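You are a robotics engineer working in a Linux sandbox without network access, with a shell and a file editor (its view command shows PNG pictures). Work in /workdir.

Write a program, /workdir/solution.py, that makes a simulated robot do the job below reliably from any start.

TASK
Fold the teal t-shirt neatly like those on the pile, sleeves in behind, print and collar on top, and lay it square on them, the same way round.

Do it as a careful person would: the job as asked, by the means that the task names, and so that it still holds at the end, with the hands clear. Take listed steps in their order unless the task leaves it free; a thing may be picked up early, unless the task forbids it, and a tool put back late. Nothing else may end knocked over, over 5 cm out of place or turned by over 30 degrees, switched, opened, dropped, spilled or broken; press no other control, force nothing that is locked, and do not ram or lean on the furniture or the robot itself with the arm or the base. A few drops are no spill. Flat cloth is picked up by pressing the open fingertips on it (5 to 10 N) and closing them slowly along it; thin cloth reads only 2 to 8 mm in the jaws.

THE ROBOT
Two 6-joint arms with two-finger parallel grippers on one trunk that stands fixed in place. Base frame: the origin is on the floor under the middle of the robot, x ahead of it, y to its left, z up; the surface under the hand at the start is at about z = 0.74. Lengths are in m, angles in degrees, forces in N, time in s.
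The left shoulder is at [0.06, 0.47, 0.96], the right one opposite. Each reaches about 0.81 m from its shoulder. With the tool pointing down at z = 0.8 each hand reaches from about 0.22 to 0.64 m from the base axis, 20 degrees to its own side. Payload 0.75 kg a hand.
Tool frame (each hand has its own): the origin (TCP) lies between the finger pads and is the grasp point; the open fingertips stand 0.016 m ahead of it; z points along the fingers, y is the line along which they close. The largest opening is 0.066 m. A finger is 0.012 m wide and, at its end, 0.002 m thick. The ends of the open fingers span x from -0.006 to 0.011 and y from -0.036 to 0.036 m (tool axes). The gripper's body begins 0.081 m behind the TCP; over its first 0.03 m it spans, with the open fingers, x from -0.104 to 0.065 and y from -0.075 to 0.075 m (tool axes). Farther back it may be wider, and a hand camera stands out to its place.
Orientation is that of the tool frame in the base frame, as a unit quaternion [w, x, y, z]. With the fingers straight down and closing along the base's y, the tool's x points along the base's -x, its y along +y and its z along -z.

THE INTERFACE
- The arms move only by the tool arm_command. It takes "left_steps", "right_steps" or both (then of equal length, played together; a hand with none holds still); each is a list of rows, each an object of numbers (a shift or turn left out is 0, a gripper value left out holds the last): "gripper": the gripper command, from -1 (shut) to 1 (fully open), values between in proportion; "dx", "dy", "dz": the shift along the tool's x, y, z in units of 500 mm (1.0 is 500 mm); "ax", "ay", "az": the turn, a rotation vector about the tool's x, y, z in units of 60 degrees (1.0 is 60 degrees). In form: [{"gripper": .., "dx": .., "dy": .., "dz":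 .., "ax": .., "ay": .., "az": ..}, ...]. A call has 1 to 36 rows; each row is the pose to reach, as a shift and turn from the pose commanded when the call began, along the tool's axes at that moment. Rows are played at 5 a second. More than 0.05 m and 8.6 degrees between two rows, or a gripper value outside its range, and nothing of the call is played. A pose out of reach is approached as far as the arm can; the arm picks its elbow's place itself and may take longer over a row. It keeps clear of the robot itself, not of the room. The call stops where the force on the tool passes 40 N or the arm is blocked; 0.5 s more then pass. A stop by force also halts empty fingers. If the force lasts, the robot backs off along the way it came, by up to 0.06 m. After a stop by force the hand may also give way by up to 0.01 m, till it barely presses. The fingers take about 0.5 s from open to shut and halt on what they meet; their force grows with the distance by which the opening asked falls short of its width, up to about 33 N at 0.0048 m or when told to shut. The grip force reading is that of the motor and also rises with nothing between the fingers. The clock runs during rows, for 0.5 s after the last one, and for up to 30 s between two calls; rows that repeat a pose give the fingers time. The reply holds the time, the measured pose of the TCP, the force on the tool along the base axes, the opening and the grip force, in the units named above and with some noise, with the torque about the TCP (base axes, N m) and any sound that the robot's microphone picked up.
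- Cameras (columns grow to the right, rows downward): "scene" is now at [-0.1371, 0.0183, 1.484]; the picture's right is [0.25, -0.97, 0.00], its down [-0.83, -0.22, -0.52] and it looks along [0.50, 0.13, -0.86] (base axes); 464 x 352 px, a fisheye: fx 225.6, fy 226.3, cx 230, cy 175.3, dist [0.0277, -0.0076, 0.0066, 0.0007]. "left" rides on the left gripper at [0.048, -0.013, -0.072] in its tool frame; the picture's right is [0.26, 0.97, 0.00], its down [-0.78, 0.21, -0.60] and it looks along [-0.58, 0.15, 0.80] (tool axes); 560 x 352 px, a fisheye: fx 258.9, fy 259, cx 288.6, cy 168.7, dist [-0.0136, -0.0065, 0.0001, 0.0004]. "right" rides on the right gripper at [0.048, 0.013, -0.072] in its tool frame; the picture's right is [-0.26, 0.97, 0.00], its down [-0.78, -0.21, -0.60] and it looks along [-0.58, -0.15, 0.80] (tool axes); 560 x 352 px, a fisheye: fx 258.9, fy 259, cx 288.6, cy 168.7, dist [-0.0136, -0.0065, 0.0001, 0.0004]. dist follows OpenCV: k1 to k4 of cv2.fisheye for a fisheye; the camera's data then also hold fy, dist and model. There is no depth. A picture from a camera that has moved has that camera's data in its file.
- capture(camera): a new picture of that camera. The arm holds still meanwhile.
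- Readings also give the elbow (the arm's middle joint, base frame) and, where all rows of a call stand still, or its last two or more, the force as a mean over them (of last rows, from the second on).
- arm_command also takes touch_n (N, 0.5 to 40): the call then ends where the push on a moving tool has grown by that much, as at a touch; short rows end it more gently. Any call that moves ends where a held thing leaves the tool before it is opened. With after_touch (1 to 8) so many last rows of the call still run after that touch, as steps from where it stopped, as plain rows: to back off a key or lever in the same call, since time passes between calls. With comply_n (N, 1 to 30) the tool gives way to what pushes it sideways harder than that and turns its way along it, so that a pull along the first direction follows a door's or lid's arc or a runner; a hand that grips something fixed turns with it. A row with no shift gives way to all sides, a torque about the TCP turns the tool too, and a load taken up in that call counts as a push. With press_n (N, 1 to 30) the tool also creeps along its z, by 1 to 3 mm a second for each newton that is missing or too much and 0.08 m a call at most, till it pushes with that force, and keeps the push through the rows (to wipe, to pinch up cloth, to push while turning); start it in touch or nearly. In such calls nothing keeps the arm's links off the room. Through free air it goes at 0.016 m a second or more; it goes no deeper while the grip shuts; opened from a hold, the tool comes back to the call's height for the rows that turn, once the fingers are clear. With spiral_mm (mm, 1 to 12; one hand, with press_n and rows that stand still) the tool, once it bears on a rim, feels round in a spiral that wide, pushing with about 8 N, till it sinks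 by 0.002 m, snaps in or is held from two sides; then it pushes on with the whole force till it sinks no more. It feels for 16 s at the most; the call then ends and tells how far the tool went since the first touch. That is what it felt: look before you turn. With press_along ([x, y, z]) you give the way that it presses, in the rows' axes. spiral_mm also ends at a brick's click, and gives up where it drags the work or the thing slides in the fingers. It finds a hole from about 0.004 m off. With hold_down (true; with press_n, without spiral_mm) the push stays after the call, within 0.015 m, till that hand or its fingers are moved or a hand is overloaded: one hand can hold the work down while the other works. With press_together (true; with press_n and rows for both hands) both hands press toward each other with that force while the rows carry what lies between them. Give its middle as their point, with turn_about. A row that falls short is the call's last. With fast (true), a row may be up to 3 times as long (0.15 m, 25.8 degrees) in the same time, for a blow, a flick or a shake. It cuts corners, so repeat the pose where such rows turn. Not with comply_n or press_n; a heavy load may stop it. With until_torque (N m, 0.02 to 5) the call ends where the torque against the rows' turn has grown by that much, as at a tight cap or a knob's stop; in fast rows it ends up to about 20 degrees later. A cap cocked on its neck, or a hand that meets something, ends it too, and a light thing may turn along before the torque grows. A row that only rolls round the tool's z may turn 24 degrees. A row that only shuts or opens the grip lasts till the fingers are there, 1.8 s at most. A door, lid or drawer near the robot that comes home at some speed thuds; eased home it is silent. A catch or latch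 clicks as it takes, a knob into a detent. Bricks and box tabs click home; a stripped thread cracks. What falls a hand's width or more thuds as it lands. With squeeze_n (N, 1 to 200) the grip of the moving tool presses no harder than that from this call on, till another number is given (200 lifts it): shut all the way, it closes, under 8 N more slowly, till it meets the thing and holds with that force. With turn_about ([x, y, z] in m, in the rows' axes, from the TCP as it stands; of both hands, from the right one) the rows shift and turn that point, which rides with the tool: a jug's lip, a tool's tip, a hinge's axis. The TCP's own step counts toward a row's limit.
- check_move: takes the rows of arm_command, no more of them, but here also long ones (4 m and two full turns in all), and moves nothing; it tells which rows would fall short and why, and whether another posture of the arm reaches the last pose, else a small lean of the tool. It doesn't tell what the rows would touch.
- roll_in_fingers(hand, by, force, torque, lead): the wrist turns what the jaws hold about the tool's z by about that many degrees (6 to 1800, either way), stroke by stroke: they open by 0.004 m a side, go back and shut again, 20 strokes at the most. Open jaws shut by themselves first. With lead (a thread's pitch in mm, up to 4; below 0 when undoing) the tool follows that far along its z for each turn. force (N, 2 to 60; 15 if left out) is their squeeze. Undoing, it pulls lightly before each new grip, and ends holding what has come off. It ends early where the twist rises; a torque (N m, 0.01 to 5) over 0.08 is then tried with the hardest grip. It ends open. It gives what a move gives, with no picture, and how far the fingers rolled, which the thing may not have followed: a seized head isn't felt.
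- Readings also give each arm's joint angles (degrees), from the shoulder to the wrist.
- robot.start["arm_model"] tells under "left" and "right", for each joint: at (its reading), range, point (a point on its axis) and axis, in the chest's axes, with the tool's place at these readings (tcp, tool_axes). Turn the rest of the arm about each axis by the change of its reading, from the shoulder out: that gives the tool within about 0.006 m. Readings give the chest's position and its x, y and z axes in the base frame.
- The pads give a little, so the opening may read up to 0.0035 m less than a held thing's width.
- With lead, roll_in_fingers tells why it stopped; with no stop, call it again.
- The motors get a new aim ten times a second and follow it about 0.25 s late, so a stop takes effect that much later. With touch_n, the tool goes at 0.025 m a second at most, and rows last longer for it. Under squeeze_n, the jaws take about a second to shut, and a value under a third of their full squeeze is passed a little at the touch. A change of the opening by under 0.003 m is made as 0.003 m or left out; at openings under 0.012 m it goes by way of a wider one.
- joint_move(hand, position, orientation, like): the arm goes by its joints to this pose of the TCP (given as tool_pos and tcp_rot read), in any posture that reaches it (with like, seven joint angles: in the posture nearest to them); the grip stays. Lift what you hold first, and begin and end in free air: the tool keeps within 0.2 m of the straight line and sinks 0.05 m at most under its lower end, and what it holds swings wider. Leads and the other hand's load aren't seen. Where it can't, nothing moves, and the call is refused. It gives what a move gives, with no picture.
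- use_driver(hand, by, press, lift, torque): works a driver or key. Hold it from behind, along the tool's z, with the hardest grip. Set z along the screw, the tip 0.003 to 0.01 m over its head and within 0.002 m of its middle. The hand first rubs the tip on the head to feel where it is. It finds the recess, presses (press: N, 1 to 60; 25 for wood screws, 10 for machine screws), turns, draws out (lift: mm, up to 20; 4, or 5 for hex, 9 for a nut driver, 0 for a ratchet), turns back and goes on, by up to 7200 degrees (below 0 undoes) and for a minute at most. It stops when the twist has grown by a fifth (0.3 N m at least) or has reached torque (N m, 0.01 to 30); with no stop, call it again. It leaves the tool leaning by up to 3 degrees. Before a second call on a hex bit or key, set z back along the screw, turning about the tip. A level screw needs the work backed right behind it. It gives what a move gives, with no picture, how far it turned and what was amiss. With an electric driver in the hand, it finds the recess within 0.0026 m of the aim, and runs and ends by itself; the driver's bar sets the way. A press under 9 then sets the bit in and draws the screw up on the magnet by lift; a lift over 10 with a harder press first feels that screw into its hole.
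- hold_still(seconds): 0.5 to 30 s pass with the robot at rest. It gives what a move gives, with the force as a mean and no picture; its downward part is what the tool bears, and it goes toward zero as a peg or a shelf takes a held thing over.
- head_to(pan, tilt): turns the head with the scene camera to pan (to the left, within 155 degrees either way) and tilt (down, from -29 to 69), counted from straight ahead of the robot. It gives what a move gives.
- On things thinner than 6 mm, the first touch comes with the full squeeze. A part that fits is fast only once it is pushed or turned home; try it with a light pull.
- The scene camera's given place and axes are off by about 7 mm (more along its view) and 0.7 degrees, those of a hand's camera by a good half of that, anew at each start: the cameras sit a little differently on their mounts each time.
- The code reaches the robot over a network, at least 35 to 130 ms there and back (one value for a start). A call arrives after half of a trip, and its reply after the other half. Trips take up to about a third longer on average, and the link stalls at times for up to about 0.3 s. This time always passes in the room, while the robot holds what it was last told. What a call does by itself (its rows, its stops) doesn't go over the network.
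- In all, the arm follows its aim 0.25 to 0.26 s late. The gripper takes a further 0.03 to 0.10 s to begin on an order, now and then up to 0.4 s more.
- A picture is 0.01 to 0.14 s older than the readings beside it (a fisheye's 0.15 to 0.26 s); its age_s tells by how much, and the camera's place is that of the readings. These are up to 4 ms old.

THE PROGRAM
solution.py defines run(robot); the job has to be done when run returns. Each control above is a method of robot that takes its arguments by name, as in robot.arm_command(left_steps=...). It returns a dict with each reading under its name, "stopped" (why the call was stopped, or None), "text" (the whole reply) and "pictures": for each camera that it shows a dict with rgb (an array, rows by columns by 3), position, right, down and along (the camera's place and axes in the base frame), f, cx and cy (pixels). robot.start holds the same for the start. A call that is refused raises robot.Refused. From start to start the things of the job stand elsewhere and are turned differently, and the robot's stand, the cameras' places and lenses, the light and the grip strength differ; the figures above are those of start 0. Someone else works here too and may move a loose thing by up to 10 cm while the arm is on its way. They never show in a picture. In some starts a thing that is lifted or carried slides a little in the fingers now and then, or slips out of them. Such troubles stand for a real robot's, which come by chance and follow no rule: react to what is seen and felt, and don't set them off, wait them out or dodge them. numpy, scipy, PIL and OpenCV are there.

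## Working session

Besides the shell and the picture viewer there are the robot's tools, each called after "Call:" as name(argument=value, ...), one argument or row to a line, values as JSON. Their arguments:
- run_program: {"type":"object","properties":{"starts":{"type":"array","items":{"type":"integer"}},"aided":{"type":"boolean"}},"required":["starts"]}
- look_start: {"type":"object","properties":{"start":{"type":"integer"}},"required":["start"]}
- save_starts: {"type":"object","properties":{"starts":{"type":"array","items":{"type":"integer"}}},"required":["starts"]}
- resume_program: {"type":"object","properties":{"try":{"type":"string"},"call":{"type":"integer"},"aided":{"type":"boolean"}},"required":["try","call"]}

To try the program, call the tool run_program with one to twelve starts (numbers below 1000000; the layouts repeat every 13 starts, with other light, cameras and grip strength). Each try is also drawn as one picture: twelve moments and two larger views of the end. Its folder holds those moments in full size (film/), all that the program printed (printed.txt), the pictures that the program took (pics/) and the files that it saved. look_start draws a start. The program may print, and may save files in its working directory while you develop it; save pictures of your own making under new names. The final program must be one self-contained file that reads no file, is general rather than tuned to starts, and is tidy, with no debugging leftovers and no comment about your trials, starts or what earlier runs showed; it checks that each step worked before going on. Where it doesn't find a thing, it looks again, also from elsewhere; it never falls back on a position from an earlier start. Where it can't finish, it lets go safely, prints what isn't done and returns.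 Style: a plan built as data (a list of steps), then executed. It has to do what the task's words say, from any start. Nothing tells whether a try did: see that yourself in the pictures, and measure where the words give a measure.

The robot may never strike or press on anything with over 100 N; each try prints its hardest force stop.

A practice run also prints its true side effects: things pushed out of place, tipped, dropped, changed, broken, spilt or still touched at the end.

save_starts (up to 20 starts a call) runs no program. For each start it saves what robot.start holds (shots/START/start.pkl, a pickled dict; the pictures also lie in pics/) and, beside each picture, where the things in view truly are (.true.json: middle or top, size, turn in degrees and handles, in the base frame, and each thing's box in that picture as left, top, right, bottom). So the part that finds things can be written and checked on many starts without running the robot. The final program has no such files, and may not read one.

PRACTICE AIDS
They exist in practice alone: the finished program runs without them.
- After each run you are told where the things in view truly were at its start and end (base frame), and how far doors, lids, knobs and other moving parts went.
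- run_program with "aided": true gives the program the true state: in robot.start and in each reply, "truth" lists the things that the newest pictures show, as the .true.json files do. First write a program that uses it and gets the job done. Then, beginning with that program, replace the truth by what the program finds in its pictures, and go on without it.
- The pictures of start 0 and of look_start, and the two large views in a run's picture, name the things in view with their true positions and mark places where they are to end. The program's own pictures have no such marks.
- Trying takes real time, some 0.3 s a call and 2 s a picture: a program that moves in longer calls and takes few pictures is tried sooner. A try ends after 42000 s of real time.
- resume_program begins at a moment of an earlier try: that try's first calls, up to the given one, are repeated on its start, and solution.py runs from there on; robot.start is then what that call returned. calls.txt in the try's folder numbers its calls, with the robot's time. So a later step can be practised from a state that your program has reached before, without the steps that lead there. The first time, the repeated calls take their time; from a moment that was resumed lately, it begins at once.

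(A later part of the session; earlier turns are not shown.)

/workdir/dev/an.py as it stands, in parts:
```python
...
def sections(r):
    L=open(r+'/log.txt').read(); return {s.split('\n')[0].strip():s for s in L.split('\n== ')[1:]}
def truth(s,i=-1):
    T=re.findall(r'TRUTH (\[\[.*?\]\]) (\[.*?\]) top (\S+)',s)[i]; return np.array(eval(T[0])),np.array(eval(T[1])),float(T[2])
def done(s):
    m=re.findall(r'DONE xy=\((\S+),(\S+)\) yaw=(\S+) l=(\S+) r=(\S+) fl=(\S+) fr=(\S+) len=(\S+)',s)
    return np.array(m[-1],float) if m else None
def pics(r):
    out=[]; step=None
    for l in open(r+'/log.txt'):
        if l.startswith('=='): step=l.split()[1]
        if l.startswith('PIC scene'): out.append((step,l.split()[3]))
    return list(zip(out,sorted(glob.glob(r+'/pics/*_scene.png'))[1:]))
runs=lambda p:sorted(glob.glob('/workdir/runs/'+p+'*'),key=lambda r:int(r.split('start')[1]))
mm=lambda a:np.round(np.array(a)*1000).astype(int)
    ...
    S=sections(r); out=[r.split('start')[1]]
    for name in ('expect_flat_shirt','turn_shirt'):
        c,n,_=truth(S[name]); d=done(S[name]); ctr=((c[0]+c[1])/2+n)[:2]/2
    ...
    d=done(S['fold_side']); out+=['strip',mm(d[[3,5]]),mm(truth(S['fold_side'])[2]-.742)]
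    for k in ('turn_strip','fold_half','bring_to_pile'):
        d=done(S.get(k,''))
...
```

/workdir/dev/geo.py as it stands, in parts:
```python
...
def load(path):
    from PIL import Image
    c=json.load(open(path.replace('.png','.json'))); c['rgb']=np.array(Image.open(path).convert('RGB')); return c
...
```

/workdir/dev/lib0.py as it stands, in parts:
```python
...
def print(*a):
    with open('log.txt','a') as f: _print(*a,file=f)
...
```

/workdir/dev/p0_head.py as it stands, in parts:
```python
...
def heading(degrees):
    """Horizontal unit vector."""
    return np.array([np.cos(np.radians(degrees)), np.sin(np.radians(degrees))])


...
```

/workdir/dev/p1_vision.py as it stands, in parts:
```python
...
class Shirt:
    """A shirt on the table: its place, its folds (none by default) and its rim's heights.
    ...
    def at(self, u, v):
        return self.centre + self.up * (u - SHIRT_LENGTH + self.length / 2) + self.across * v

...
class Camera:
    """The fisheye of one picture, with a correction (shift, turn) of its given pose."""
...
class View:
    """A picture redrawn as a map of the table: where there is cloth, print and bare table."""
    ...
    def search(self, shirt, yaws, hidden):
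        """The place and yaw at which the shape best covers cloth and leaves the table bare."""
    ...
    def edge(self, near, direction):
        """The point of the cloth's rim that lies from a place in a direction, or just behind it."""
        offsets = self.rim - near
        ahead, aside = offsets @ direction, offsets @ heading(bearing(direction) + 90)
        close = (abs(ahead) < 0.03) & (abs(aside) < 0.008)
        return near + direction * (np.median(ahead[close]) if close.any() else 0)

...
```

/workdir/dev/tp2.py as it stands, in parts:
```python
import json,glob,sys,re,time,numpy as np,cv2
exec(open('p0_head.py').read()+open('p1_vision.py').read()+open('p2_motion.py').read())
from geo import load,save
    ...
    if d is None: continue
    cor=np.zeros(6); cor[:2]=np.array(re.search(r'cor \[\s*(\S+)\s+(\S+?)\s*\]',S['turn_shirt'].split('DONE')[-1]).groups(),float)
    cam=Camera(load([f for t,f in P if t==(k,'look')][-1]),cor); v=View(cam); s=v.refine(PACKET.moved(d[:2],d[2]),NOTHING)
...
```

```bash
cd /workdir/dev; RES=0.0009 H=0.15 python3 fin.py 015 4 right:1; python3 an.py 015 | cut -d' ' -f1,11-; for r in ../runs/015_start*; do echo ${r: -2} $(grep DONE $r/log.txt | tail -1 | sed 's/.*cor//'); done
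```

```text
78 true [466  14] 89.6 flip [537  16] 92.1 [65 41] strip [ 87 -22] 51 turn_s [453   5] 178.0 [ 81 -46] fold_h [534  -3] -2.0 [ 95 175] bring_ [ 513 -143] 17.7 [ 98 163]
79 5] true [462  24] 89.3 flip [526  38] 88.8 [74 31] strip [76 -2] 38 turn_s [448  -5] 177.0 [73 28] fold_h [540  -6] -5.4 [ 79 163] bring_ [ 538 -156] 6.2 [ 80 167]
80 true [466  14] 93.9 flip [541  12] 90.4 [56  8] strip [73 -5] 28 turn_s [450  -3] 181.2 [73 15] fold_h [535   1] 2.0 [ 78 167] bring_ [ 529 -120] 11.8 [ 78 163]
81 true [460  26] 90.3 flip [532  24] 88.8 [69 30] strip [86 -5] 49 turn_s [447   6] 179.0 [ 82 -21] fold_h [545 -10] 0.2 [ 96 162] bring_ [ 731 -356] -24.5 [ 96 186]
82 [453  30] 92.2 flip [508  21] 88.4 [ 88 -57] strip [76 21] 36 turn_s [441  -5] 179.2 [73 16] fold_h [525  -6] -3.7 [ 78 165] bring_ [ 608 -300] -11.5 [ 80 169]
83 true [460  27] 92.0 flip [527  17] 89.8 [73 -8] strip [84 70] 36 turn_s [447   9] 176.5 [70  4] fold_h [545   9] -3.9 [ 82 169] bring_ [ 487 -132] 35.1 [ 83 168]
84 true [477  13] 93.5 flip [531   9] 90.7 [  91 -116] strip [81 71] 30 turn_s [452  -6] 182.3 [75 31] fold_h [541  -3] -1.4 [ 79 168] bring_ [ 637 -310] -17.3 [ 79 162]
85 true [454   4] 90.9 flip [521   9] 85.1 [ 84 -27] strip [76 -1] 38 turn_s [444  -2] 177.1 [ 72 -14] fold_h [527 -12] 2.0 [ 76 169] bring_ [ 472 -194] 21.0 [ 78 178]
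86 -2] true [458  10] 92.7 flip [520   5] 90.2 [82 13] strip [87 85] 24 turn_s [444   6] 177.2 [73 10] fold_h [536   3] -2.9 [ 85 165] bring_ [ 514 -171] 17.4 [ 83 174]
88 true [465  11] 86.9 flip [505  27] 93.0 [79 44] strip [89 46] 31 turn_s [452  21] 175.3 [ 83 -10] fold_h [538   1] -9.3 [ 88 177] bring_ [ 609 -203] -21.3 [ 87 175]
89 [466  22] 94.2 flip [524  21] 93.4 [74 51] strip [70 18] 34 turn_s [449   2] 180.4 [70 21] fold_h [531   3] -3.2 [ 74 162] bring_ [ 736 -291] 2.3 [ 75 160]
90 2] true [466  22] 94.1 flip [514  19] 91.7 [84 18] strip [87 87] 28 turn_s [440   5] 181.7 [77 29] fold_h [526   9] -1.9 [ 77 164] bring_ [479 -62] 19.0 [ 80 158]
78 [ 0.0012 -0.0055] [-0.0017 0.0095] 3
79 [ 0.0089 -0.0015] [-0.0064 -0.0109] -18
80 [-0.008 -0.0046] [-0.0082 0.0007] -14
81 [0.0069 0.0002] [0.0211 0.0497] 2
82 [0.0085 0.0029] [-0.0191 -0.0152] -4
83 [ 0.0055 -0.0033] [-0.0017 -0.0125] -24
84 [-0.0094 -0.0181] [-0.0093 0.0061] -12
85 [-0.0098 0.0022] [-0.0172 -0.0127] -14
86 [-0.0116 -0.0043] [-0.0098 0.0055] -16
88 [-0.0051 0.0057] [-0.0349 0.016 ] -20
89 [ 0.002 -0.0013] [-0.0222 -0.0049] -7
90 [ 0.0042 -0.0082] [-0.0079 -0.0072] -12
```

View /workdir/dev/t.png

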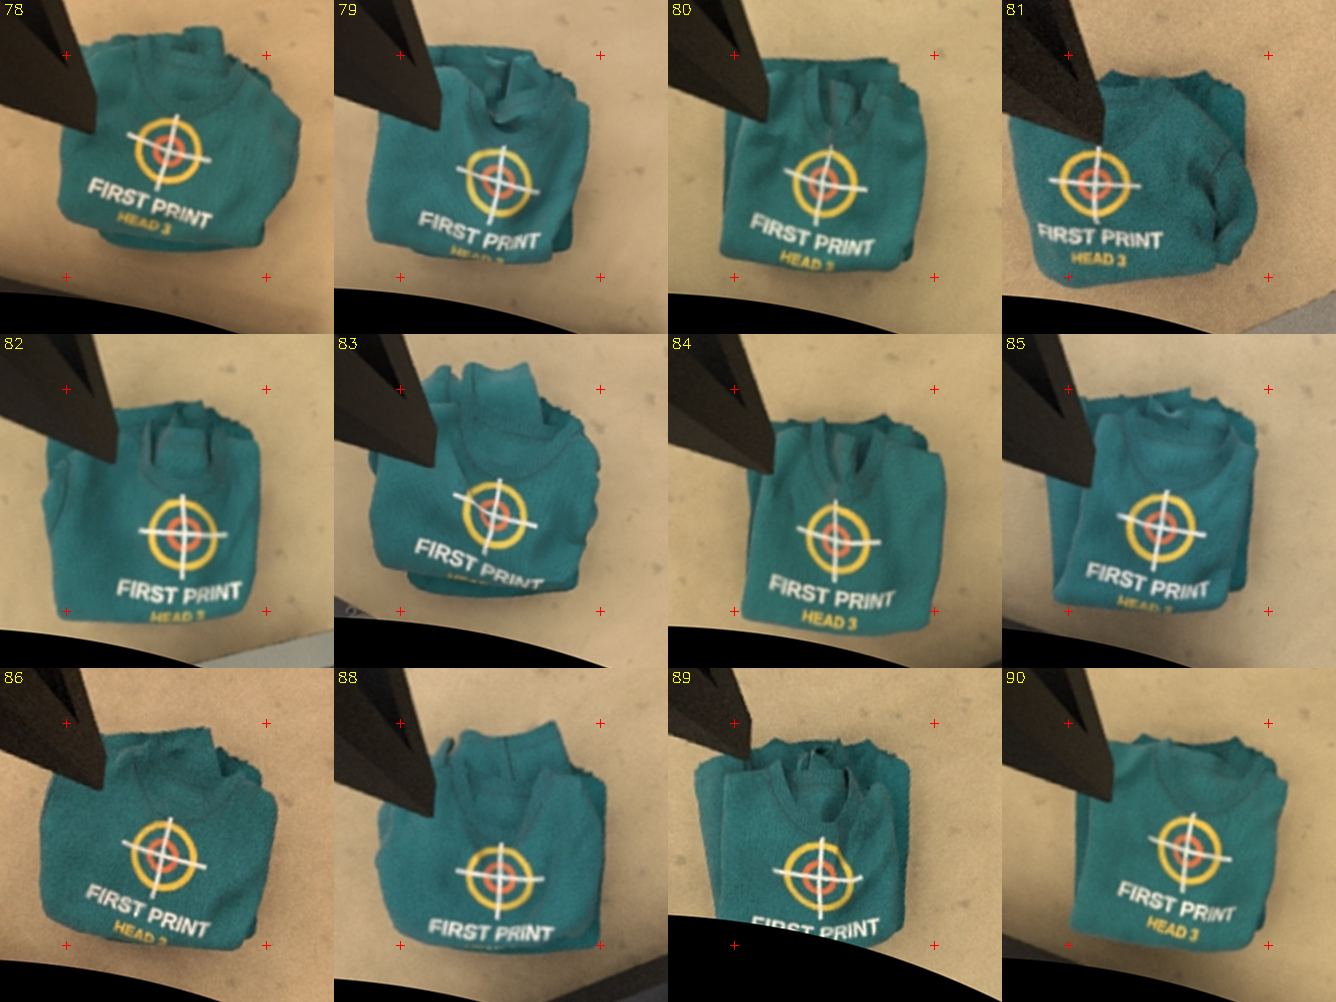

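```bash
cd /workdir/dev; XR=0.30,0.66 YR=-0.24,0.26 python3 st.py 015 6 0.0018 flip_over:look fold_side:held fold_side:look; cp t.png t2.png; H=0.14 RES=0.0013 python3 pk.py 015 8 fold_half:held:fold_half fold_half:look:fold_half bring_to_pile:look:bring_to_pile draw_on_pile:look:pile
```

```text
(no output)
```

View /workdir/dev/t2.png

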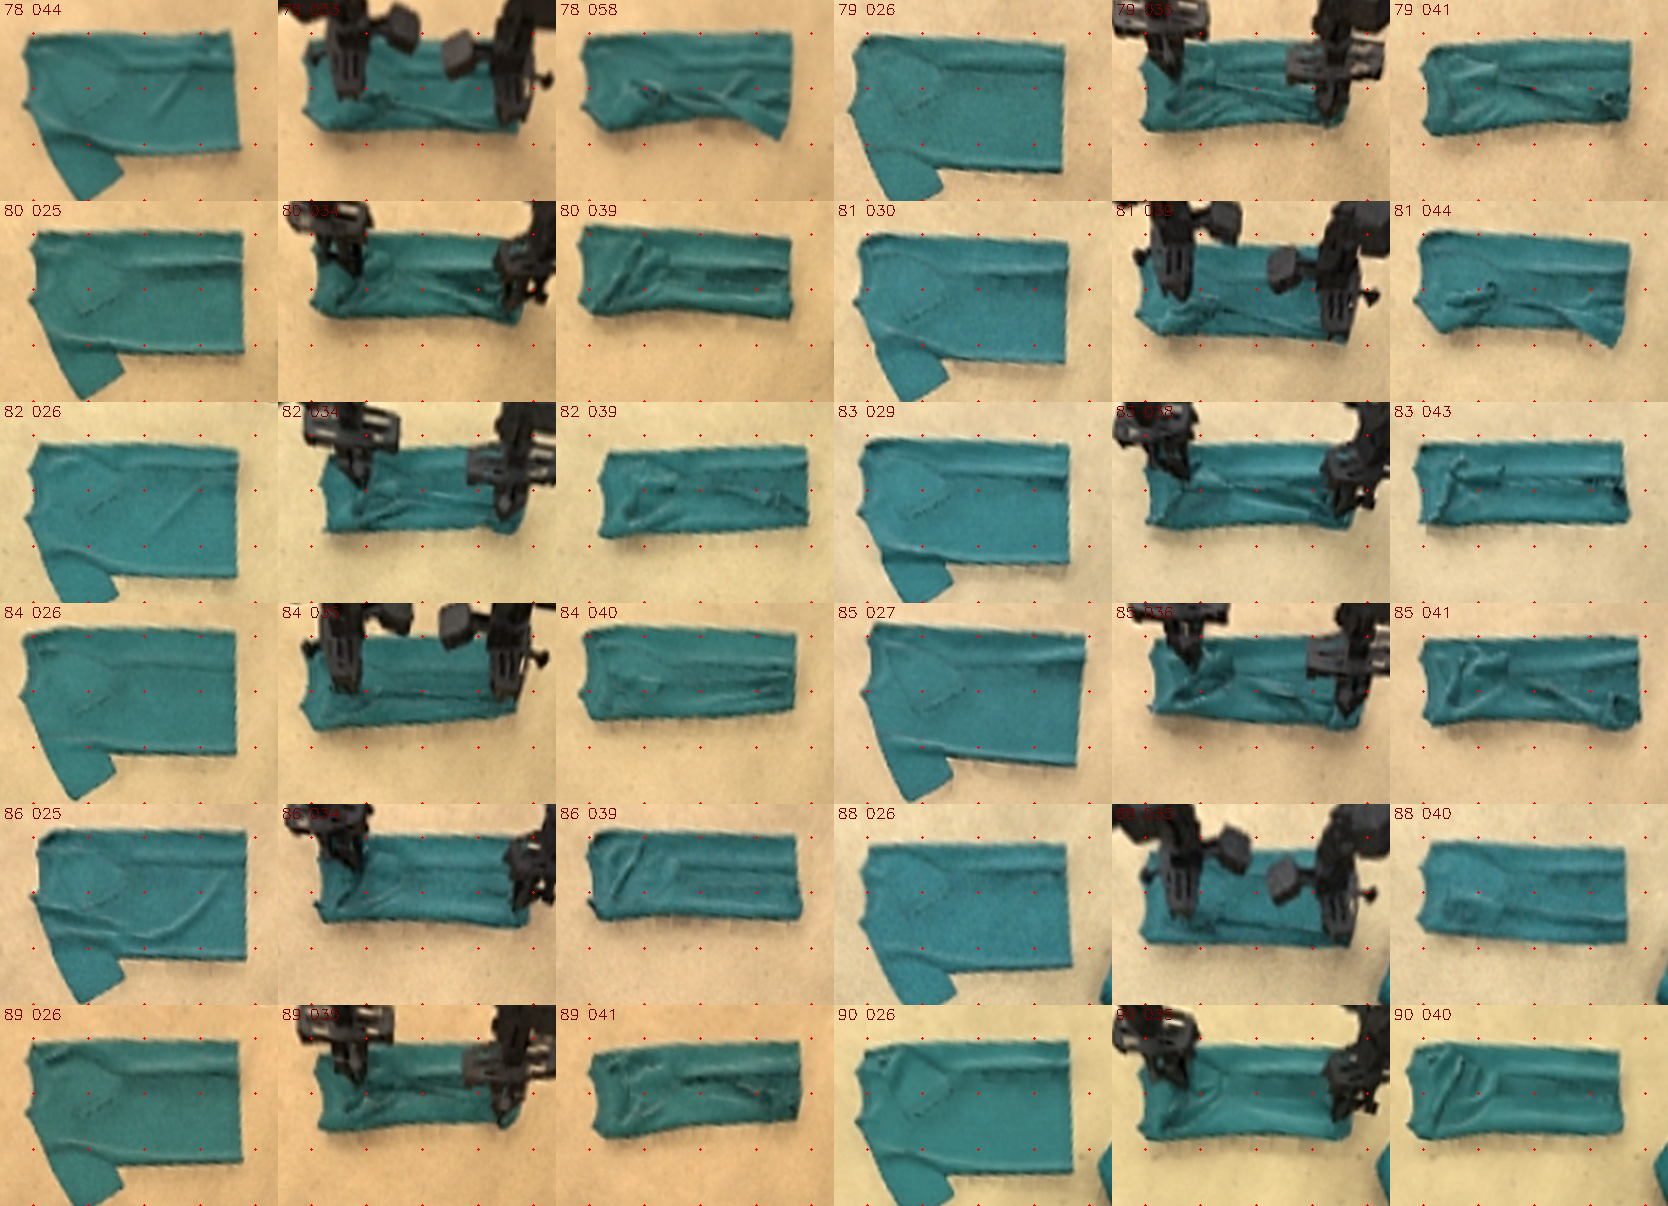

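View /workdir/dev/t.png

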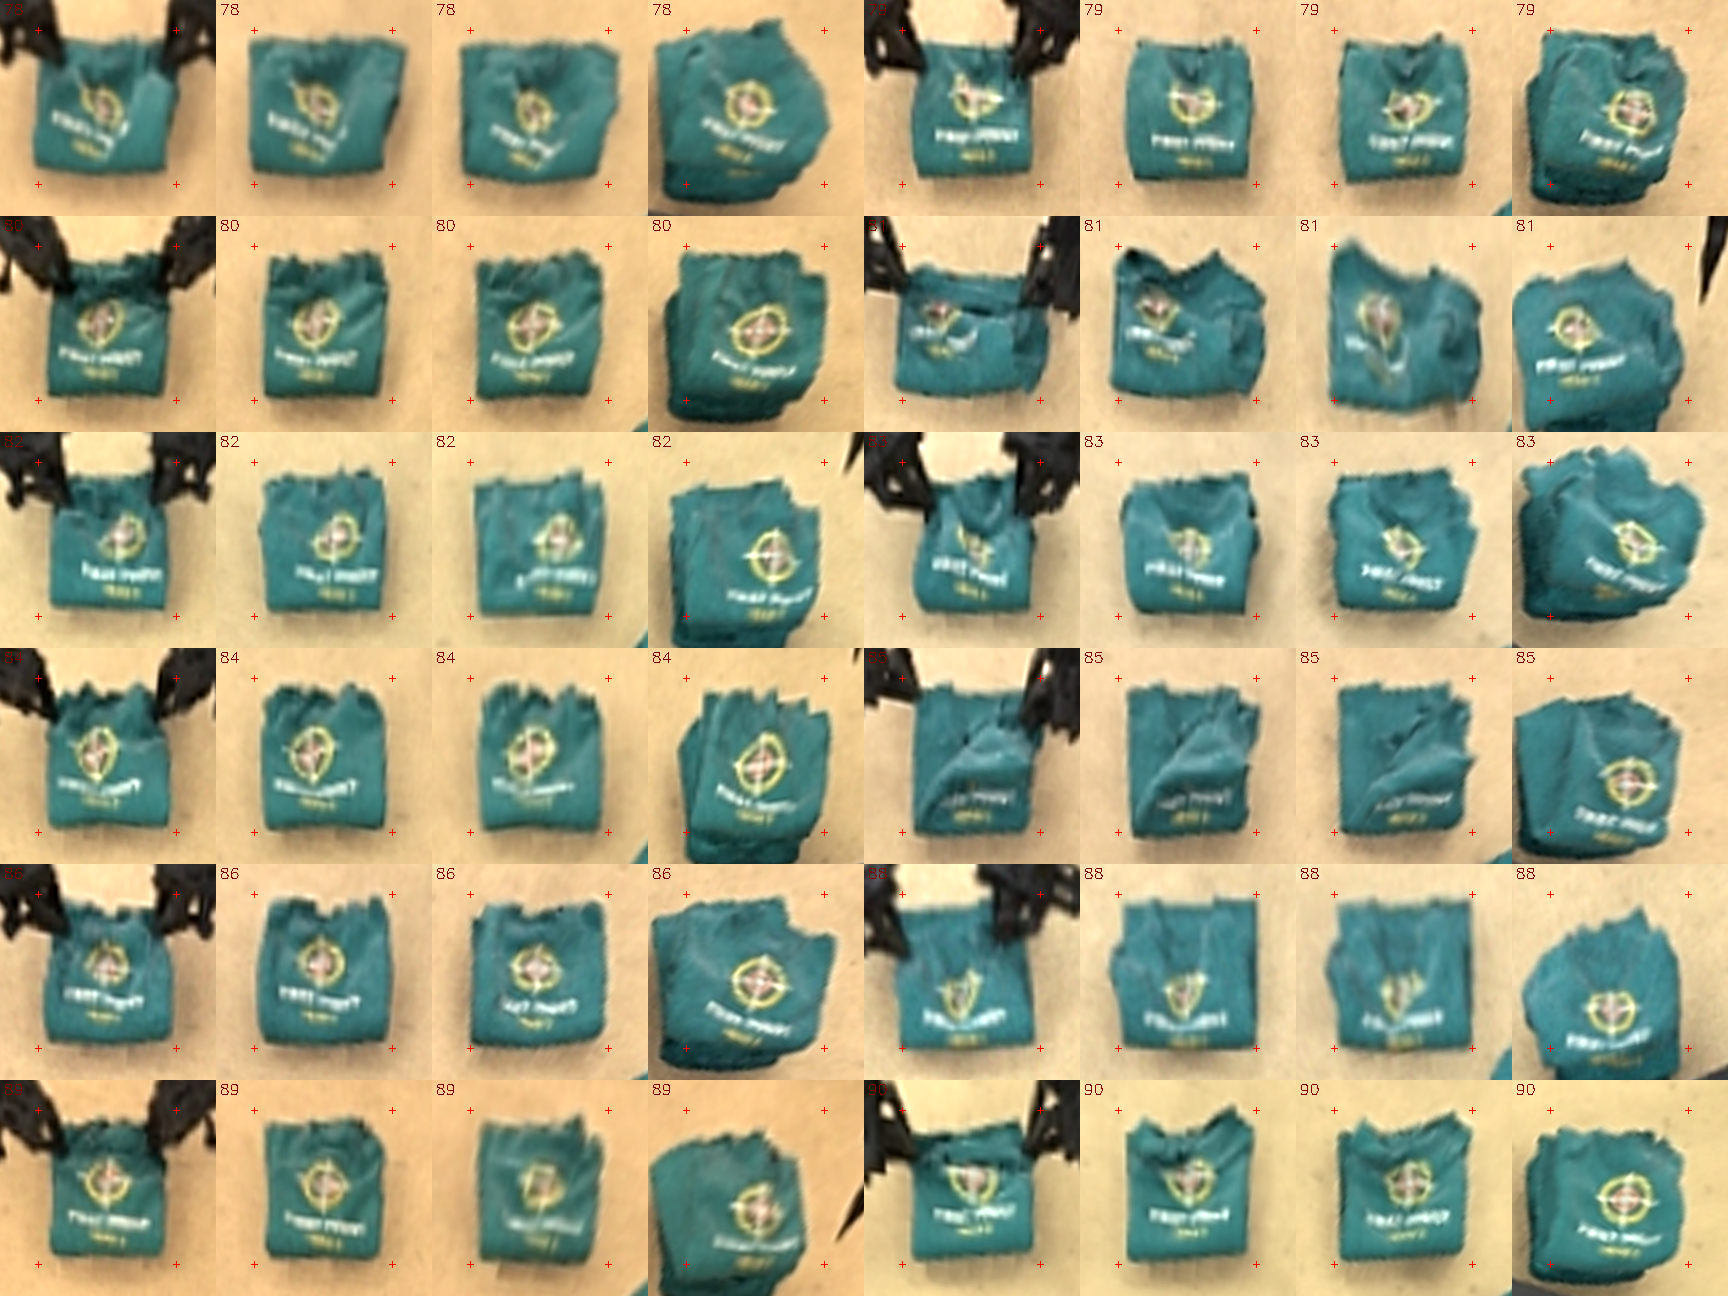

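```bash
cd /workdir/dev
python3 -c "
import json;print([t for t in json.load(open('/workdir/shots/0/pics/000_scene.true.json'))['things'] if 'shirt' in t['name']][:2])"
cat > wd.py <<'E'
import json,glob,sys,re,time,numpy as np,cv2
exec(open('p0_head.py').read()+open('p1_vision.py').read()+open('p2_motion.py').read())
from geo import load,save
from an import *
for r in runs(sys.argv[1]):
    S=sections(r); P=pics(r); cor=np.zeros(6); cor[:2]=np.array(re.search(r'cor \[\s*(\S+)\s+(\S+?)\s*\]',S['turn_shirt'].split('DONE')[-1]).groups(),float); out=[r.split('start')[1]]
    for k,us in (('turn_strip',(0.03,0.11,0.19,0.27,0.34)),('fold_half',(0.24,0.3,0.35))):
        d=done(S.get(k,''))
        if d is None: continue
        v=View(Camera(load([f for t,f in P if t==(k,'look')][-1]),cor)); s=Shirt(x=d[0],y=d[1],yaw=d[2],left=d[3],right=d[3],length=d[7])
        out+=[k[:6],mm([np.linalg.norm(v.edge(s.at(u,s.left),s.across)-v.edge(s.at(u,-s.left),-s.across))*0.988 for u in us]),mm(d[7])]
    L=open(r+'/log.txt').read()
    if 'draw_on_pile' in S:
        T=np.array(re.findall(r'TOP \[\s*(\S+)\s+(\S+)\s+(\S+)\s+(\S+?)\s*\]',S['draw_on_pile'])[-1],float); R=np.array([heading(T[3]),heading(T[3]+90)])
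        c,n,z=truth(S['draw_on_pile']); out+=['neck',mm(R@(n[:2]-T[:2])),'hem',mm(R@(c[0,:2]-T[:2])),mm(R@(c[1,:2]-T[:2])),'top',mm(z-.801)]
    print(*out)
E
python3 wd.py 015; grep -A12 '== fold_half' ../runs/015_start86/log.txt | grep ' t=' | cut -c1-170;  for r in ../runs/015_start*; do echo ${r: -2} $(sed -n '/== fold_side/,$p' $r/log.txt | grep -o 'w=0.0[01][0-9]*\|w=0.0 \|w=0.0$\|== [a-z_]*' | tr '\n' ' '); done
```

```text
[{'name': 'teal t-shirt', 'centre': [0.423, 0.035, 0.742], 'corners': [[0.567, -0.171, 0.743], [0.476, 0.281, 0.743], [0.192, 0.142, 0.742], [0.252, -0.153, 0.742]], 'top_z': 0.749, 'own_corners': [[0.192, 0.142, 0.742], [0.252, -0.153, 0.742], [0.567, -0.171, 0.743], [0.476, 0.281, 0.743]], 'lies_open': 1.0, 'neck': [0.599, 0.071, 0.742], 'box': [205, 121, 311, 203]}, {'name': 'folded teal t-shirt', 'centre': [0.344, -0.401, 0.791], 'size': [0.18, 0.199, 0.02], 'yaw': -78.0, 'tilt': 0, 'foot_top_z': [0.781, 0.801], 'box': [339, 168, 385, 214]}]
78 turn_s [186 170 161 162 173] 366 fold_h [165 185 198] 175 neck [ 86 -15] hem [108  41] [ 99 -18] top 41
79 turn_s [139 143 139 149 156] 369 fold_h [151 164 163] 163 neck [ 51 -16] hem [99 34] [ 51 -62] top 39
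80 turn_s [141 146 137 143 156] 367 fold_h [150 158 160] 167 neck [ 69 -16] hem [92 20] [ 85 -17] top 40
81 turn_s [194 166 162 168 167] 377 fold_h [181 198 192] 162 neck [72 42] hem [59 97] [ 76 -11] top 40
82 turn_s [142 142 136 140 154] 371 fold_h [151 160 162] 165 neck [ 61 -29] hem [86 63] [ 30 -20] top 43
83 turn_s [139 141 137 140 145] 368 fold_h [150 170 171] 169 neck [ 67 -27] hem [119  36] [122  16] top 45
84 turn_s [139 146 144 150 162] 372 fold_h [160 164 158] 168 neck [ 63 -19] hem [79 -2] [ 59 -10] top 44
85 turn_s [162 147 140 140 146] 384 fold_h [152 155 168] 169 neck [ 58 -15] hem [85 70] [ 78 -22] top 36
86 turn_s [144 146 143 146 154] 368 fold_h [162 174 169] 165 neck [ 65 -26] hem [103  62] [93  9] top 34
88 turn_s [165 171 168 163 164] 371 fold_h [175 188 181] 177 neck [68  6] hem [111  62] [108  12] top 48
89 turn_s [134 138 134 143 154] 369 fold_h [146 152 152] 162 neck [55 -4] hem [74 64] [ 57 -17] top 34
90 turn_s [148 148 146 155 168] 372 fold_h [156 154 158] 164 neck [ 68 -24] hem [70 37] [62  4] top 39
 t=78.2 l aim=[0.304 0.083] h=0.020 err=[ 4 -5  9] Fz=2.9 w=0.0483 r aim=[ 0.297 -0.057] h=0.020 err=[4 1 5] Fz=3.5 w=0.0496
 t=79.4 l aim=[0.3   0.087] h=-0.002 err=[ 3 -5  8] Fz=3.6 w=0.0483 r aim=[ 0.293 -0.058] h=-0.002 err=[8 2 5] Fz=4.1 w=0.0496
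 t=80.2 l aim=[0.3   0.087] h=-0.006 err=[ 2 -4  7] Fz=5.9 w=0.0483 r aim=[ 0.293 -0.058] h=-0.006 err=[7 2 8] Fz=9.4 w=0.0499
 t=81.0 l aim=[0.3   0.087] h=-0.009 err=[ 2 -5 10] Fz=11.9 w=0.0487 r aim=[ 0.293 -0.058] h=-0.006 err=[8 2 8] Fz=11.7 w=0.05
 t=82.8 l aim=[0.299 0.071] h=-0.009 err=[ 7 -4 13] Fz=12.1 w=0.0027 r aim=[ 0.294 -0.042] h=-0.006 err=[8 0 9] Fz=12.0 w=0.0034
 t=88.8 l aim=[0.583 0.056] h=0.016 err=[-5 -4  0] Fz=4.5 w=0.0026 r aim=[ 0.578 -0.058] h=0.017 err=[-4  4  0] Fz=4.2 w=0.0031
78 == fold_side w=0.0023 w=0.0036 w=0.0023 w=0.0033 == turn_strip == fold_half w=0.0023 w=0.0033 w=0.0023 w=0.003 == bring_to_pile == draw_on_pile w=0.005 w=0.005
79 == fold_side w=0.0024 w=0.0031 w=0.0024 w=0.0026 == turn_strip == fold_half w=0.0029 w=0.006 w=0.0029 w=0.0031 == bring_to_pile == draw_on_pile w=0.0065 w=0.0041
80 == fold_side w=0.0035 w=0.0035 w=0.0035 w=0.0035 == turn_strip == fold_half w=0.003 w=0.0037 w=0.0027 w=0.0037 == bring_to_pile == draw_on_pile w=0.008 w=0.0075
81 == fold_side w=0.0024 w=0.0037 w=0.0022 w=0.0035 == turn_strip == fold_half w=0.0046 w=0.0021 w=0.0045 w=0.0019 == bring_to_pile == draw_on_pile w=0.0046 w=0.0046
82 == fold_side w=0.0036 w=0.0034 w=0.0036 w=0.0031 == turn_strip == fold_half w=0.0029 w=0.0035 w=0.0022 w=0.0034 == bring_to_pile == draw_on_pile w=0.0073 w=0.007
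83 == fold_side w=0.0032 w=0.0035 w=0.0032 w=0.0034 == turn_strip == fold_half w=0.003 w=0.004 w=0.0027 w=0.0035 == bring_to_pile == draw_on_pile w=0.0035 w=0.0034
84 == fold_side w=0.0035 w=0.0046 w=0.0035 w=0.0042 == turn_strip == fold_half w=0.0028 w=0.0028 w=0.0024 w=0.0028 == bring_to_pile == draw_on_pile w=0.007 w=0.0066
85 == fold_side w=0.0025 w=0.002 w=0.0022 w=0.002 == turn_strip == fold_half w=0.0013 w=0.0035 w=0.0005 w=0.0035 == bring_to_pile == draw_on_pile w=0.0037 w=0.0035
86 == fold_side w=0.0034 w=0.0039 w=0.0033 w=0.0037 == turn_strip == fold_half w=0.0027 w=0.0034 w=0.0026 w=0.0031 == bring_to_pile == draw_on_pile w=0.0054 w=0.0036
88 == fold_side w=0.0029 w=0.0038 w=0.0029 w=0.0035 == turn_strip == fold_half w=0.0021 w=0.0067 w=0.0019 w=0.0034 == bring_to_pile == draw_on_pile w=0.0 w=0.0 w=0.0 w=0.0074 w=0.007
89 == fold_side w=0.0038 w=0.0041 w=0.0041 w=0.0034 == turn_strip == fold_half w=0.0031 w=0.0055 w=0.0029 w=0.0034 == bring_to_pile == draw_on_pile w=0.0077 w=0.0074
90 == fold_side w=0.0036 w=0.0039 w=0.0031 w=0.0036 == turn_strip == fold_half w=0.0036 w=0.0042 w=0.0034 w=0.0039 == bring_to_pile == draw_on_pile w=0.0059 w=0.0059
```

```bash
cd /workdir/dev; sed -n '/== bring_to_pile/,$p' ../runs/015_start88/log.txt | grep -v '^TOP\|^PIC\|^TRUTH\|^print\|^fit' | cut -c1-130 | head -48; sed -n '/== flip_over/,/== fold_side/p' ../runs/015_start78/log.txt | grep ' t=' | cut -c1-170; S=88 XR=0.3,0.75 YR=-0.5,-0.05 python3 st.py 015 4 0.0011 bring_to_pile:look draw_on_pile:hover:0 draw_on_pile:look:0 draw_on_pile:held
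```

```text
== bring_to_pile
 t=101.0 r aim=[0.52  0.004] h=0.020 err=[0 1 7] Fz=3.7 w=0.0643
change 0.0
 t=102.1 r aim=[0.52  0.003] h=-0.002 err=[ 1  5 14] Fz=8.9 w=0.0642
 t=104.4 r aim=[ 0.606 -0.211] h=0.000 err=[-1 14  8] Fz=6.3 w=0.0643
 t=105.6 r aim=[ 0.606 -0.211] h=0.060 err=[ -5   3 -18] Fz=-6.2 w=0.0643
 t=108.3 l aim=[0.36 0.31] h=0.150 err=[-1  0 -4] Fz=-0.7 w=0.041 r aim=[ 0.33 -0.52] h=0.200 err=[ 4  4 -3] Fz=0.0 w=0.04
DONE xy=(0.609,-0.203) yaw=-21.3 l=0.087 r=0.087 fl=0.000 fr=0.000 len=0.175 | pile xy=(0.335,-0.309) yaw=-24.0 l=0.085 r=0.085 fl
== draw_on_pile
corner [ 0.464 -0.274] [-0.0325 -0.0221]
 t=111.7 r aim=[ 0.475 -0.27 ] h=0.021 err=[ 6  6 14] Fz=9.6 w=0.0595
change 0.0
 t=112.8 r aim=[ 0.469 -0.276] h=-0.001 err=[5 8 9] Fz=4.4 w=0.0598
 t=113.7 r aim=[ 0.469 -0.276] h=-0.005 err=[ 6  9 11] Fz=7.7 w=0.0595
 t=114.5 r aim=[ 0.469 -0.276] h=-0.008 err=[ 7  9 12] Fz=9.4 w=0.0592
 t=115.3 r aim=[ 0.469 -0.276] h=-0.010 err=[ 7  9 13] Fz=10.0 w=0.0592
 t=116.1 r aim=[ 0.469 -0.276] h=-0.011 err=[ 7  9 13] Fz=8.7 w=0.0594
 t=116.9 r aim=[ 0.469 -0.276] h=-0.013 err=[ 8 10 14] Fz=10.3 w=0.0592
 t=118.1 r aim=[ 0.469 -0.276] h=-0.013 err=[ 7  9 12] Fz=9.2 w=0.0
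 t=119.2 r aim=[ 0.475 -0.27 ] h=0.043 err=[ -7   0 -10] Fz=-5.7 w=0.0602
 t=120.0 r aim=[ 0.481 -0.267] h=0.021 err=[-3  1  4] Fz=2.7 w=0.0602
 t=121.0 r aim=[ 0.484 -0.268] h=-0.001 err=[-2  4  5] Fz=5.9 w=0.0598
 t=121.8 r aim=[ 0.484 -0.268] h=-0.005 err=[0 5 8] Fz=7.8 w=0.0598
 t=122.6 r aim=[ 0.484 -0.268] h=-0.007 err=[ 1  6 10] Fz=10.7 w=0.0595
 t=123.8 r aim=[ 0.484 -0.268] h=-0.007 err=[2 5 6] Fz=4.2 w=0.0
 t=124.9 r aim=[ 0.481 -0.267] h=0.043 err=[-2 -1 -7] Fz=-5.3 w=0.0597
 t=125.8 r aim=[ 0.486 -0.264] h=0.021 err=[-2 -1  4] Fz=2.8 w=0.0597
 t=126.8 r aim=[ 0.488 -0.264] h=-0.001 err=[1 1 7] Fz=7.6 w=0.0594
 t=127.6 r aim=[ 0.488 -0.264] h=-0.005 err=[ 3  2 10] Fz=9.3 w=0.0592
 t=128.4 r aim=[ 0.488 -0.264] h=-0.007 err=[ 4  2 12] Fz=11.1 w=0.0592
 t=129.8 r aim=[ 0.488 -0.264] h=-0.007 err=[3 3 7] Fz=5.2 w=0.0
 t=130.9 r aim=[ 0.486 -0.264] h=0.043 err=[-1  1 -8] Fz=-4.3 w=0.0595
 t=131.7 r aim=[ 0.491 -0.262] h=0.021 err=[-2  0  1] Fz=2.2 w=0.0595
EXC pinch the fingers do not catch the cloth
 t=132.9 l aim=[0.36 0.31] h=0.150 err=[-2  0 -4] Fz=-1.3 w=0.041
 t=134.7 r aim=[ 0.491 -0.262] h=0.150 err=[ -3  -1 -13] Fz=-5.4 w=0.0595
 t=136.9 l aim=[0.36 0.31] h=0.150 err=[-2  0 -4] Fz=-1.8 w=0.041 r aim=[ 0.33 -0.52] h=0.200 err=[ 2  3 -4] Fz=-0.1 w=0.04
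corner [ 0.5098 -0.248 ] [0.0136 0.0147]
 t=140.0 r aim=[ 0.521 -0.243] h=0.021 err=[4 4 7] Fz=2.8 w=0.0598
change 0.0
 t=141.2 r aim=[ 0.517 -0.247] h=-0.001 err=[6 6 8] Fz=5.3 w=0.06
 t=142.0 r aim=[ 0.517 -0.247] h=-0.004 err=[ 6  7 11] Fz=6.0 w=0.0598
 t=142.8 r aim=[ 0.517 -0.247] h=-0.007 err=[ 7  7 13] Fz=9.4 w=0.0595
 t=144.2 r aim=[ 0.517 -0.247] h=-0.007 err=[ 8  7 12] Fz=9.1 w=0.0074
 t=150.0 r aim=[ 0.261 -0.342] h=0.075 err=[5 3 4] Fz=0.8 w=0.007
 t=151.7 r aim=[ 0.261 -0.342] h=0.160 err=[-2 -1 -2] Fz=-5.4 w=0.0301
 t=153.7 l aim=[0.36 0.31] h=0.150 err=[-2  0 -3] Fz=-0.3 w=0.041 r aim=[ 0.33 -0.52] h=0.200 err=[-2  4 -3] Fz=-2.7 w=0.0402
DONE xy=(0.603,-0.208) yaw=-18.5 l=0.086 r=0.086 fl=0.000 fr=0.000 len=0.168 | pile xy=(0.335,-0.309) yaw=-24.0 l=0.085 r=0.085 fl
 t=22.4 l aim=[0.382 0.164] h=0.018 err=[4 0 6] Fz=3.8 w=0.037 r aim=[ 0.383 -0.136] h=0.018 err=[4 3 6] Fz=3.4 w=0.037
 t=24.2 l aim=[0.377 0.164] h=-0.004 err=[ 8 -2  9] Fz=6.9 w=0.037 r aim=[ 0.379 -0.14 ] h=-0.004 err=[5 4 7] Fz=3.4 w=0.037
 t=25.9 l aim=[0.377 0.164] h=-0.007 err=[ 9 -4 12] Fz=10.9 w=0.034 r aim=[ 0.379 -0.14 ] h=-0.008 err=[6 5 9] Fz=5.6 w=0.036
 t=27.4 l aim=[0.377 0.164] h=-0.007 err=[10 -4 12] Fz=8.7 w=0.0366 r aim=[ 0.379 -0.14 ] h=-0.012 err=[ 6  6 12] Fz=10.7 w=0.036
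 t=28.7 l aim=[0.377 0.164] h=-0.008 err=[ 9 -5 13] Fz=12.0 w=0.0337 r aim=[ 0.379 -0.14 ] h=-0.012 err=[ 6  6 12] Fz=11.6 w=0.036
 t=34.3 l aim=[0.377 0.164] h=-0.008 err=[ 8 -6 13] Fz=13.3 w=0.0063 r aim=[ 0.379 -0.14 ] h=-0.012 err=[ 7  6 11] Fz=11.5 w=0.002
 t=35.3 r aim=[ 0.383 -0.136] h=0.040 err=[-5  1 -9] Fz=-6.2 w=0.036
 t=36.1 r aim=[ 0.386 -0.131] h=0.018 err=[-2 -1  2] Fz=3.2 w=0.036
 t=37.0 r aim=[ 0.388 -0.13 ] h=-0.004 err=[0 1 5] Fz=7.3 w=0.036
 t=37.8 r aim=[ 0.388 -0.13 ] h=-0.007 err=[2 3 8] Fz=10.9 w=0.0356
 t=39.3 r aim=[ 0.388 -0.13 ] h=-0.007 err=[3 4 7] Fz=7.7 w=0.002
 t=40.4 r aim=[ 0.386 -0.131] h=0.040 err=[ 0  4 -5] Fz=-6.6 w=0.036
 t=41.1 r aim=[ 0.389 -0.126] h=0.018 err=[-2 -1  2] Fz=3.0 w=0.036
 t=42.1 r aim=[ 0.391 -0.124] h=-0.004 err=[0 0 5] Fz=8.2 w=0.0356
 t=42.8 r aim=[ 0.391 -0.124] h=-0.007 err=[2 2 8] Fz=9.6 w=0.0356
 t=43.6 r aim=[ 0.391 -0.124] h=-0.009 err=[ 3  4 10] Fz=11.6 w=0.0356
 t=49.1 r aim=[ 0.391 -0.124] h=-0.009 err=[5 5 9] Fz=9.4 w=0.0056
 t=56.5 l aim=[0.59  0.166] h=0.007 err=[-4 -5  2] Fz=3.8 w=0.003 r aim=[ 0.59  -0.128] h=0.004 err=[-6  7  2] Fz=4.1 w=0.003
 t=58.4 l aim=[0.59  0.166] h=0.067 err=[ -7  -2 -17] Fz=-5.9 w=0.0495 r aim=[ 0.59  -0.128] h=0.064 err=[ -8   3 -21] Fz=-5.2 w=0.0498
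 t=60.4 l aim=[0.36 0.31] h=0.150 err=[ 2  0 -2] Fz=-1.5 w=0.0396 r aim=[ 0.4  -0.25] h=0.170 err=[ 3  1 -4] Fz=-0.1 w=0.0399
```

View /workdir/dev/t.png

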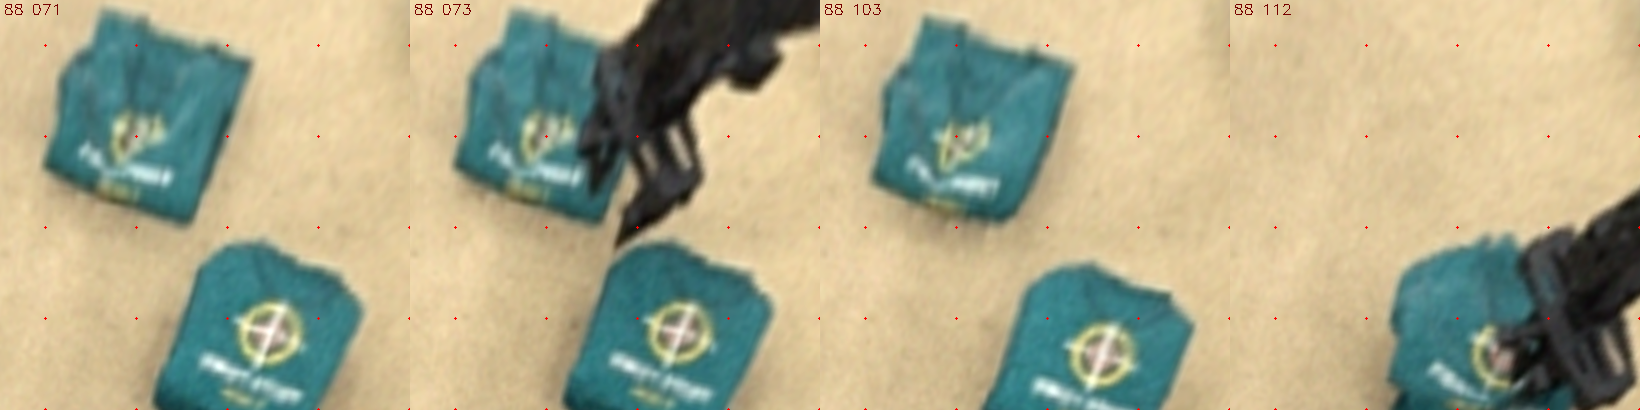

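```bash
cd /workdir/dev; cat > pe.py <<'E'
import sys
from an import *
hd=lambda a:np.array([np.cos(np.radians(a)),np.sin(np.radians(a))])
E=[]
for r in [r for p in sys.argv[1].split(',') for r in runs(p)]:
    S=sections(r)
    if 'bring_to_pile' not in S: continue
    T=np.array(re.search(r'PILE (\S+) (\S+) (\S+)',open(r+'/log.txt').read()).groups(),float)
    p=np.array(re.findall(r'pile xy=\((\S+),(\S+)\) yaw=(\S+)',S['bring_to_pile'])[-1],float)
    c,n,_=truth(S['turn_shirt']); d=done(S['turn_shirt']); ctr=((c[0]+c[1])/2+n)[:2]/2; a=(n-(c[0]+c[1])/2)
    e=p[:2]+0.012*hd(p[2])-T[:2]; E.append([*e,*(d[:2]-ctr)])
    print(r.split('start')[1],'pile',mm(e),'shirt',mm(d[:2]-ctr),round(d[2]-np.degrees(np.arctan2(a[1],a[0])),1),end=' | ')
print(); print(mm(np.mean(E,0)),mm(np.std(E,0)),mm(np.std(np.array(E)[:,:2]-np.array(E)[:,2:],0)))
E
python3 pe.py 013,014,015
```

```text
52 pile [ 3 -2] shirt [4 4] -0.6 | 53 pile [-1 18] shirt [-5  8] -1.5 | 54 pile [4 6] shirt [8 3] 1.1 | 55 pile [-14   7] shirt [ 1 -4] -0.7 | 56 pile [ -1 -10] shirt [5 1] -0.6 | 57 pile [-2 -6] shirt [ 2 -5] -0.9 | 58 pile [ 2 -9] shirt [ 2 -1] -0.6 | 61 pile [ 2 -7] shirt [ 2 -3] -0.3 | 62 pile [-1 -2] shirt [3 1] -0.5 | 63 pile [ 1 -9] shirt [ 4 -3] -0.4 | 64 pile [-1  5] shirt [-1  4] -1.2 | 65 pile [-9  0] shirt [-2  3] -1.3 | 66 pile [ 5 -5] shirt [1 6] 0.6 | 67 pile [-1 -3] shirt [-4 -3] 0.0 | 68 pile [-2  9] shirt [5 1] 0.1 | 69 pile [11 -4] shirt [-2 -3] -0.1 | 70 pile [2 2] shirt [2 0] 1.0 | 71 pile [  8 -10] shirt [-3  2] 0.3 | 72 pile [7 0] shirt [6 7] -1.1 | 73 pile [4 2] shirt [-3 -1] 0.0 | 75 pile [ 4 -8] shirt [-6  0] 0.5 | 76 pile [-1 -5] shirt [ 4 -3] -0.5 | 77 pile [ 8 -5] shirt [2 5] 0.7 | 78 pile [4 4] shirt [8 7] -0.6 | 79 pile [6 4] shirt [-3  5] 0.1 | 80 pile [ 4 -1] shirt [8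 0] -0.5 | 81 pile [2 4] shirt [7 1] -0.4 | 82 pile [-6  2] shirt [-6 -6] -2.1 | 83 pile [12  1] shirt [7 1] 0.5 | 84 pile [ 3 -3] shirt [ 5 -1] 0.0 | 85 pile [-6 -2] shirt [1 6] -1.1 | 86 pile [ 0 -5] shirt [ 2 -2] -1.4 | 88 pile [-5 23] shirt [-4  8] 1.0 | 89 pile [-3  6] shirt [5 2] 0.1 | 90 pile [-1  3] shirt [-3  2] -0.9 | 
[1 0 1 1] [5 7 4 4] [6 6]
```

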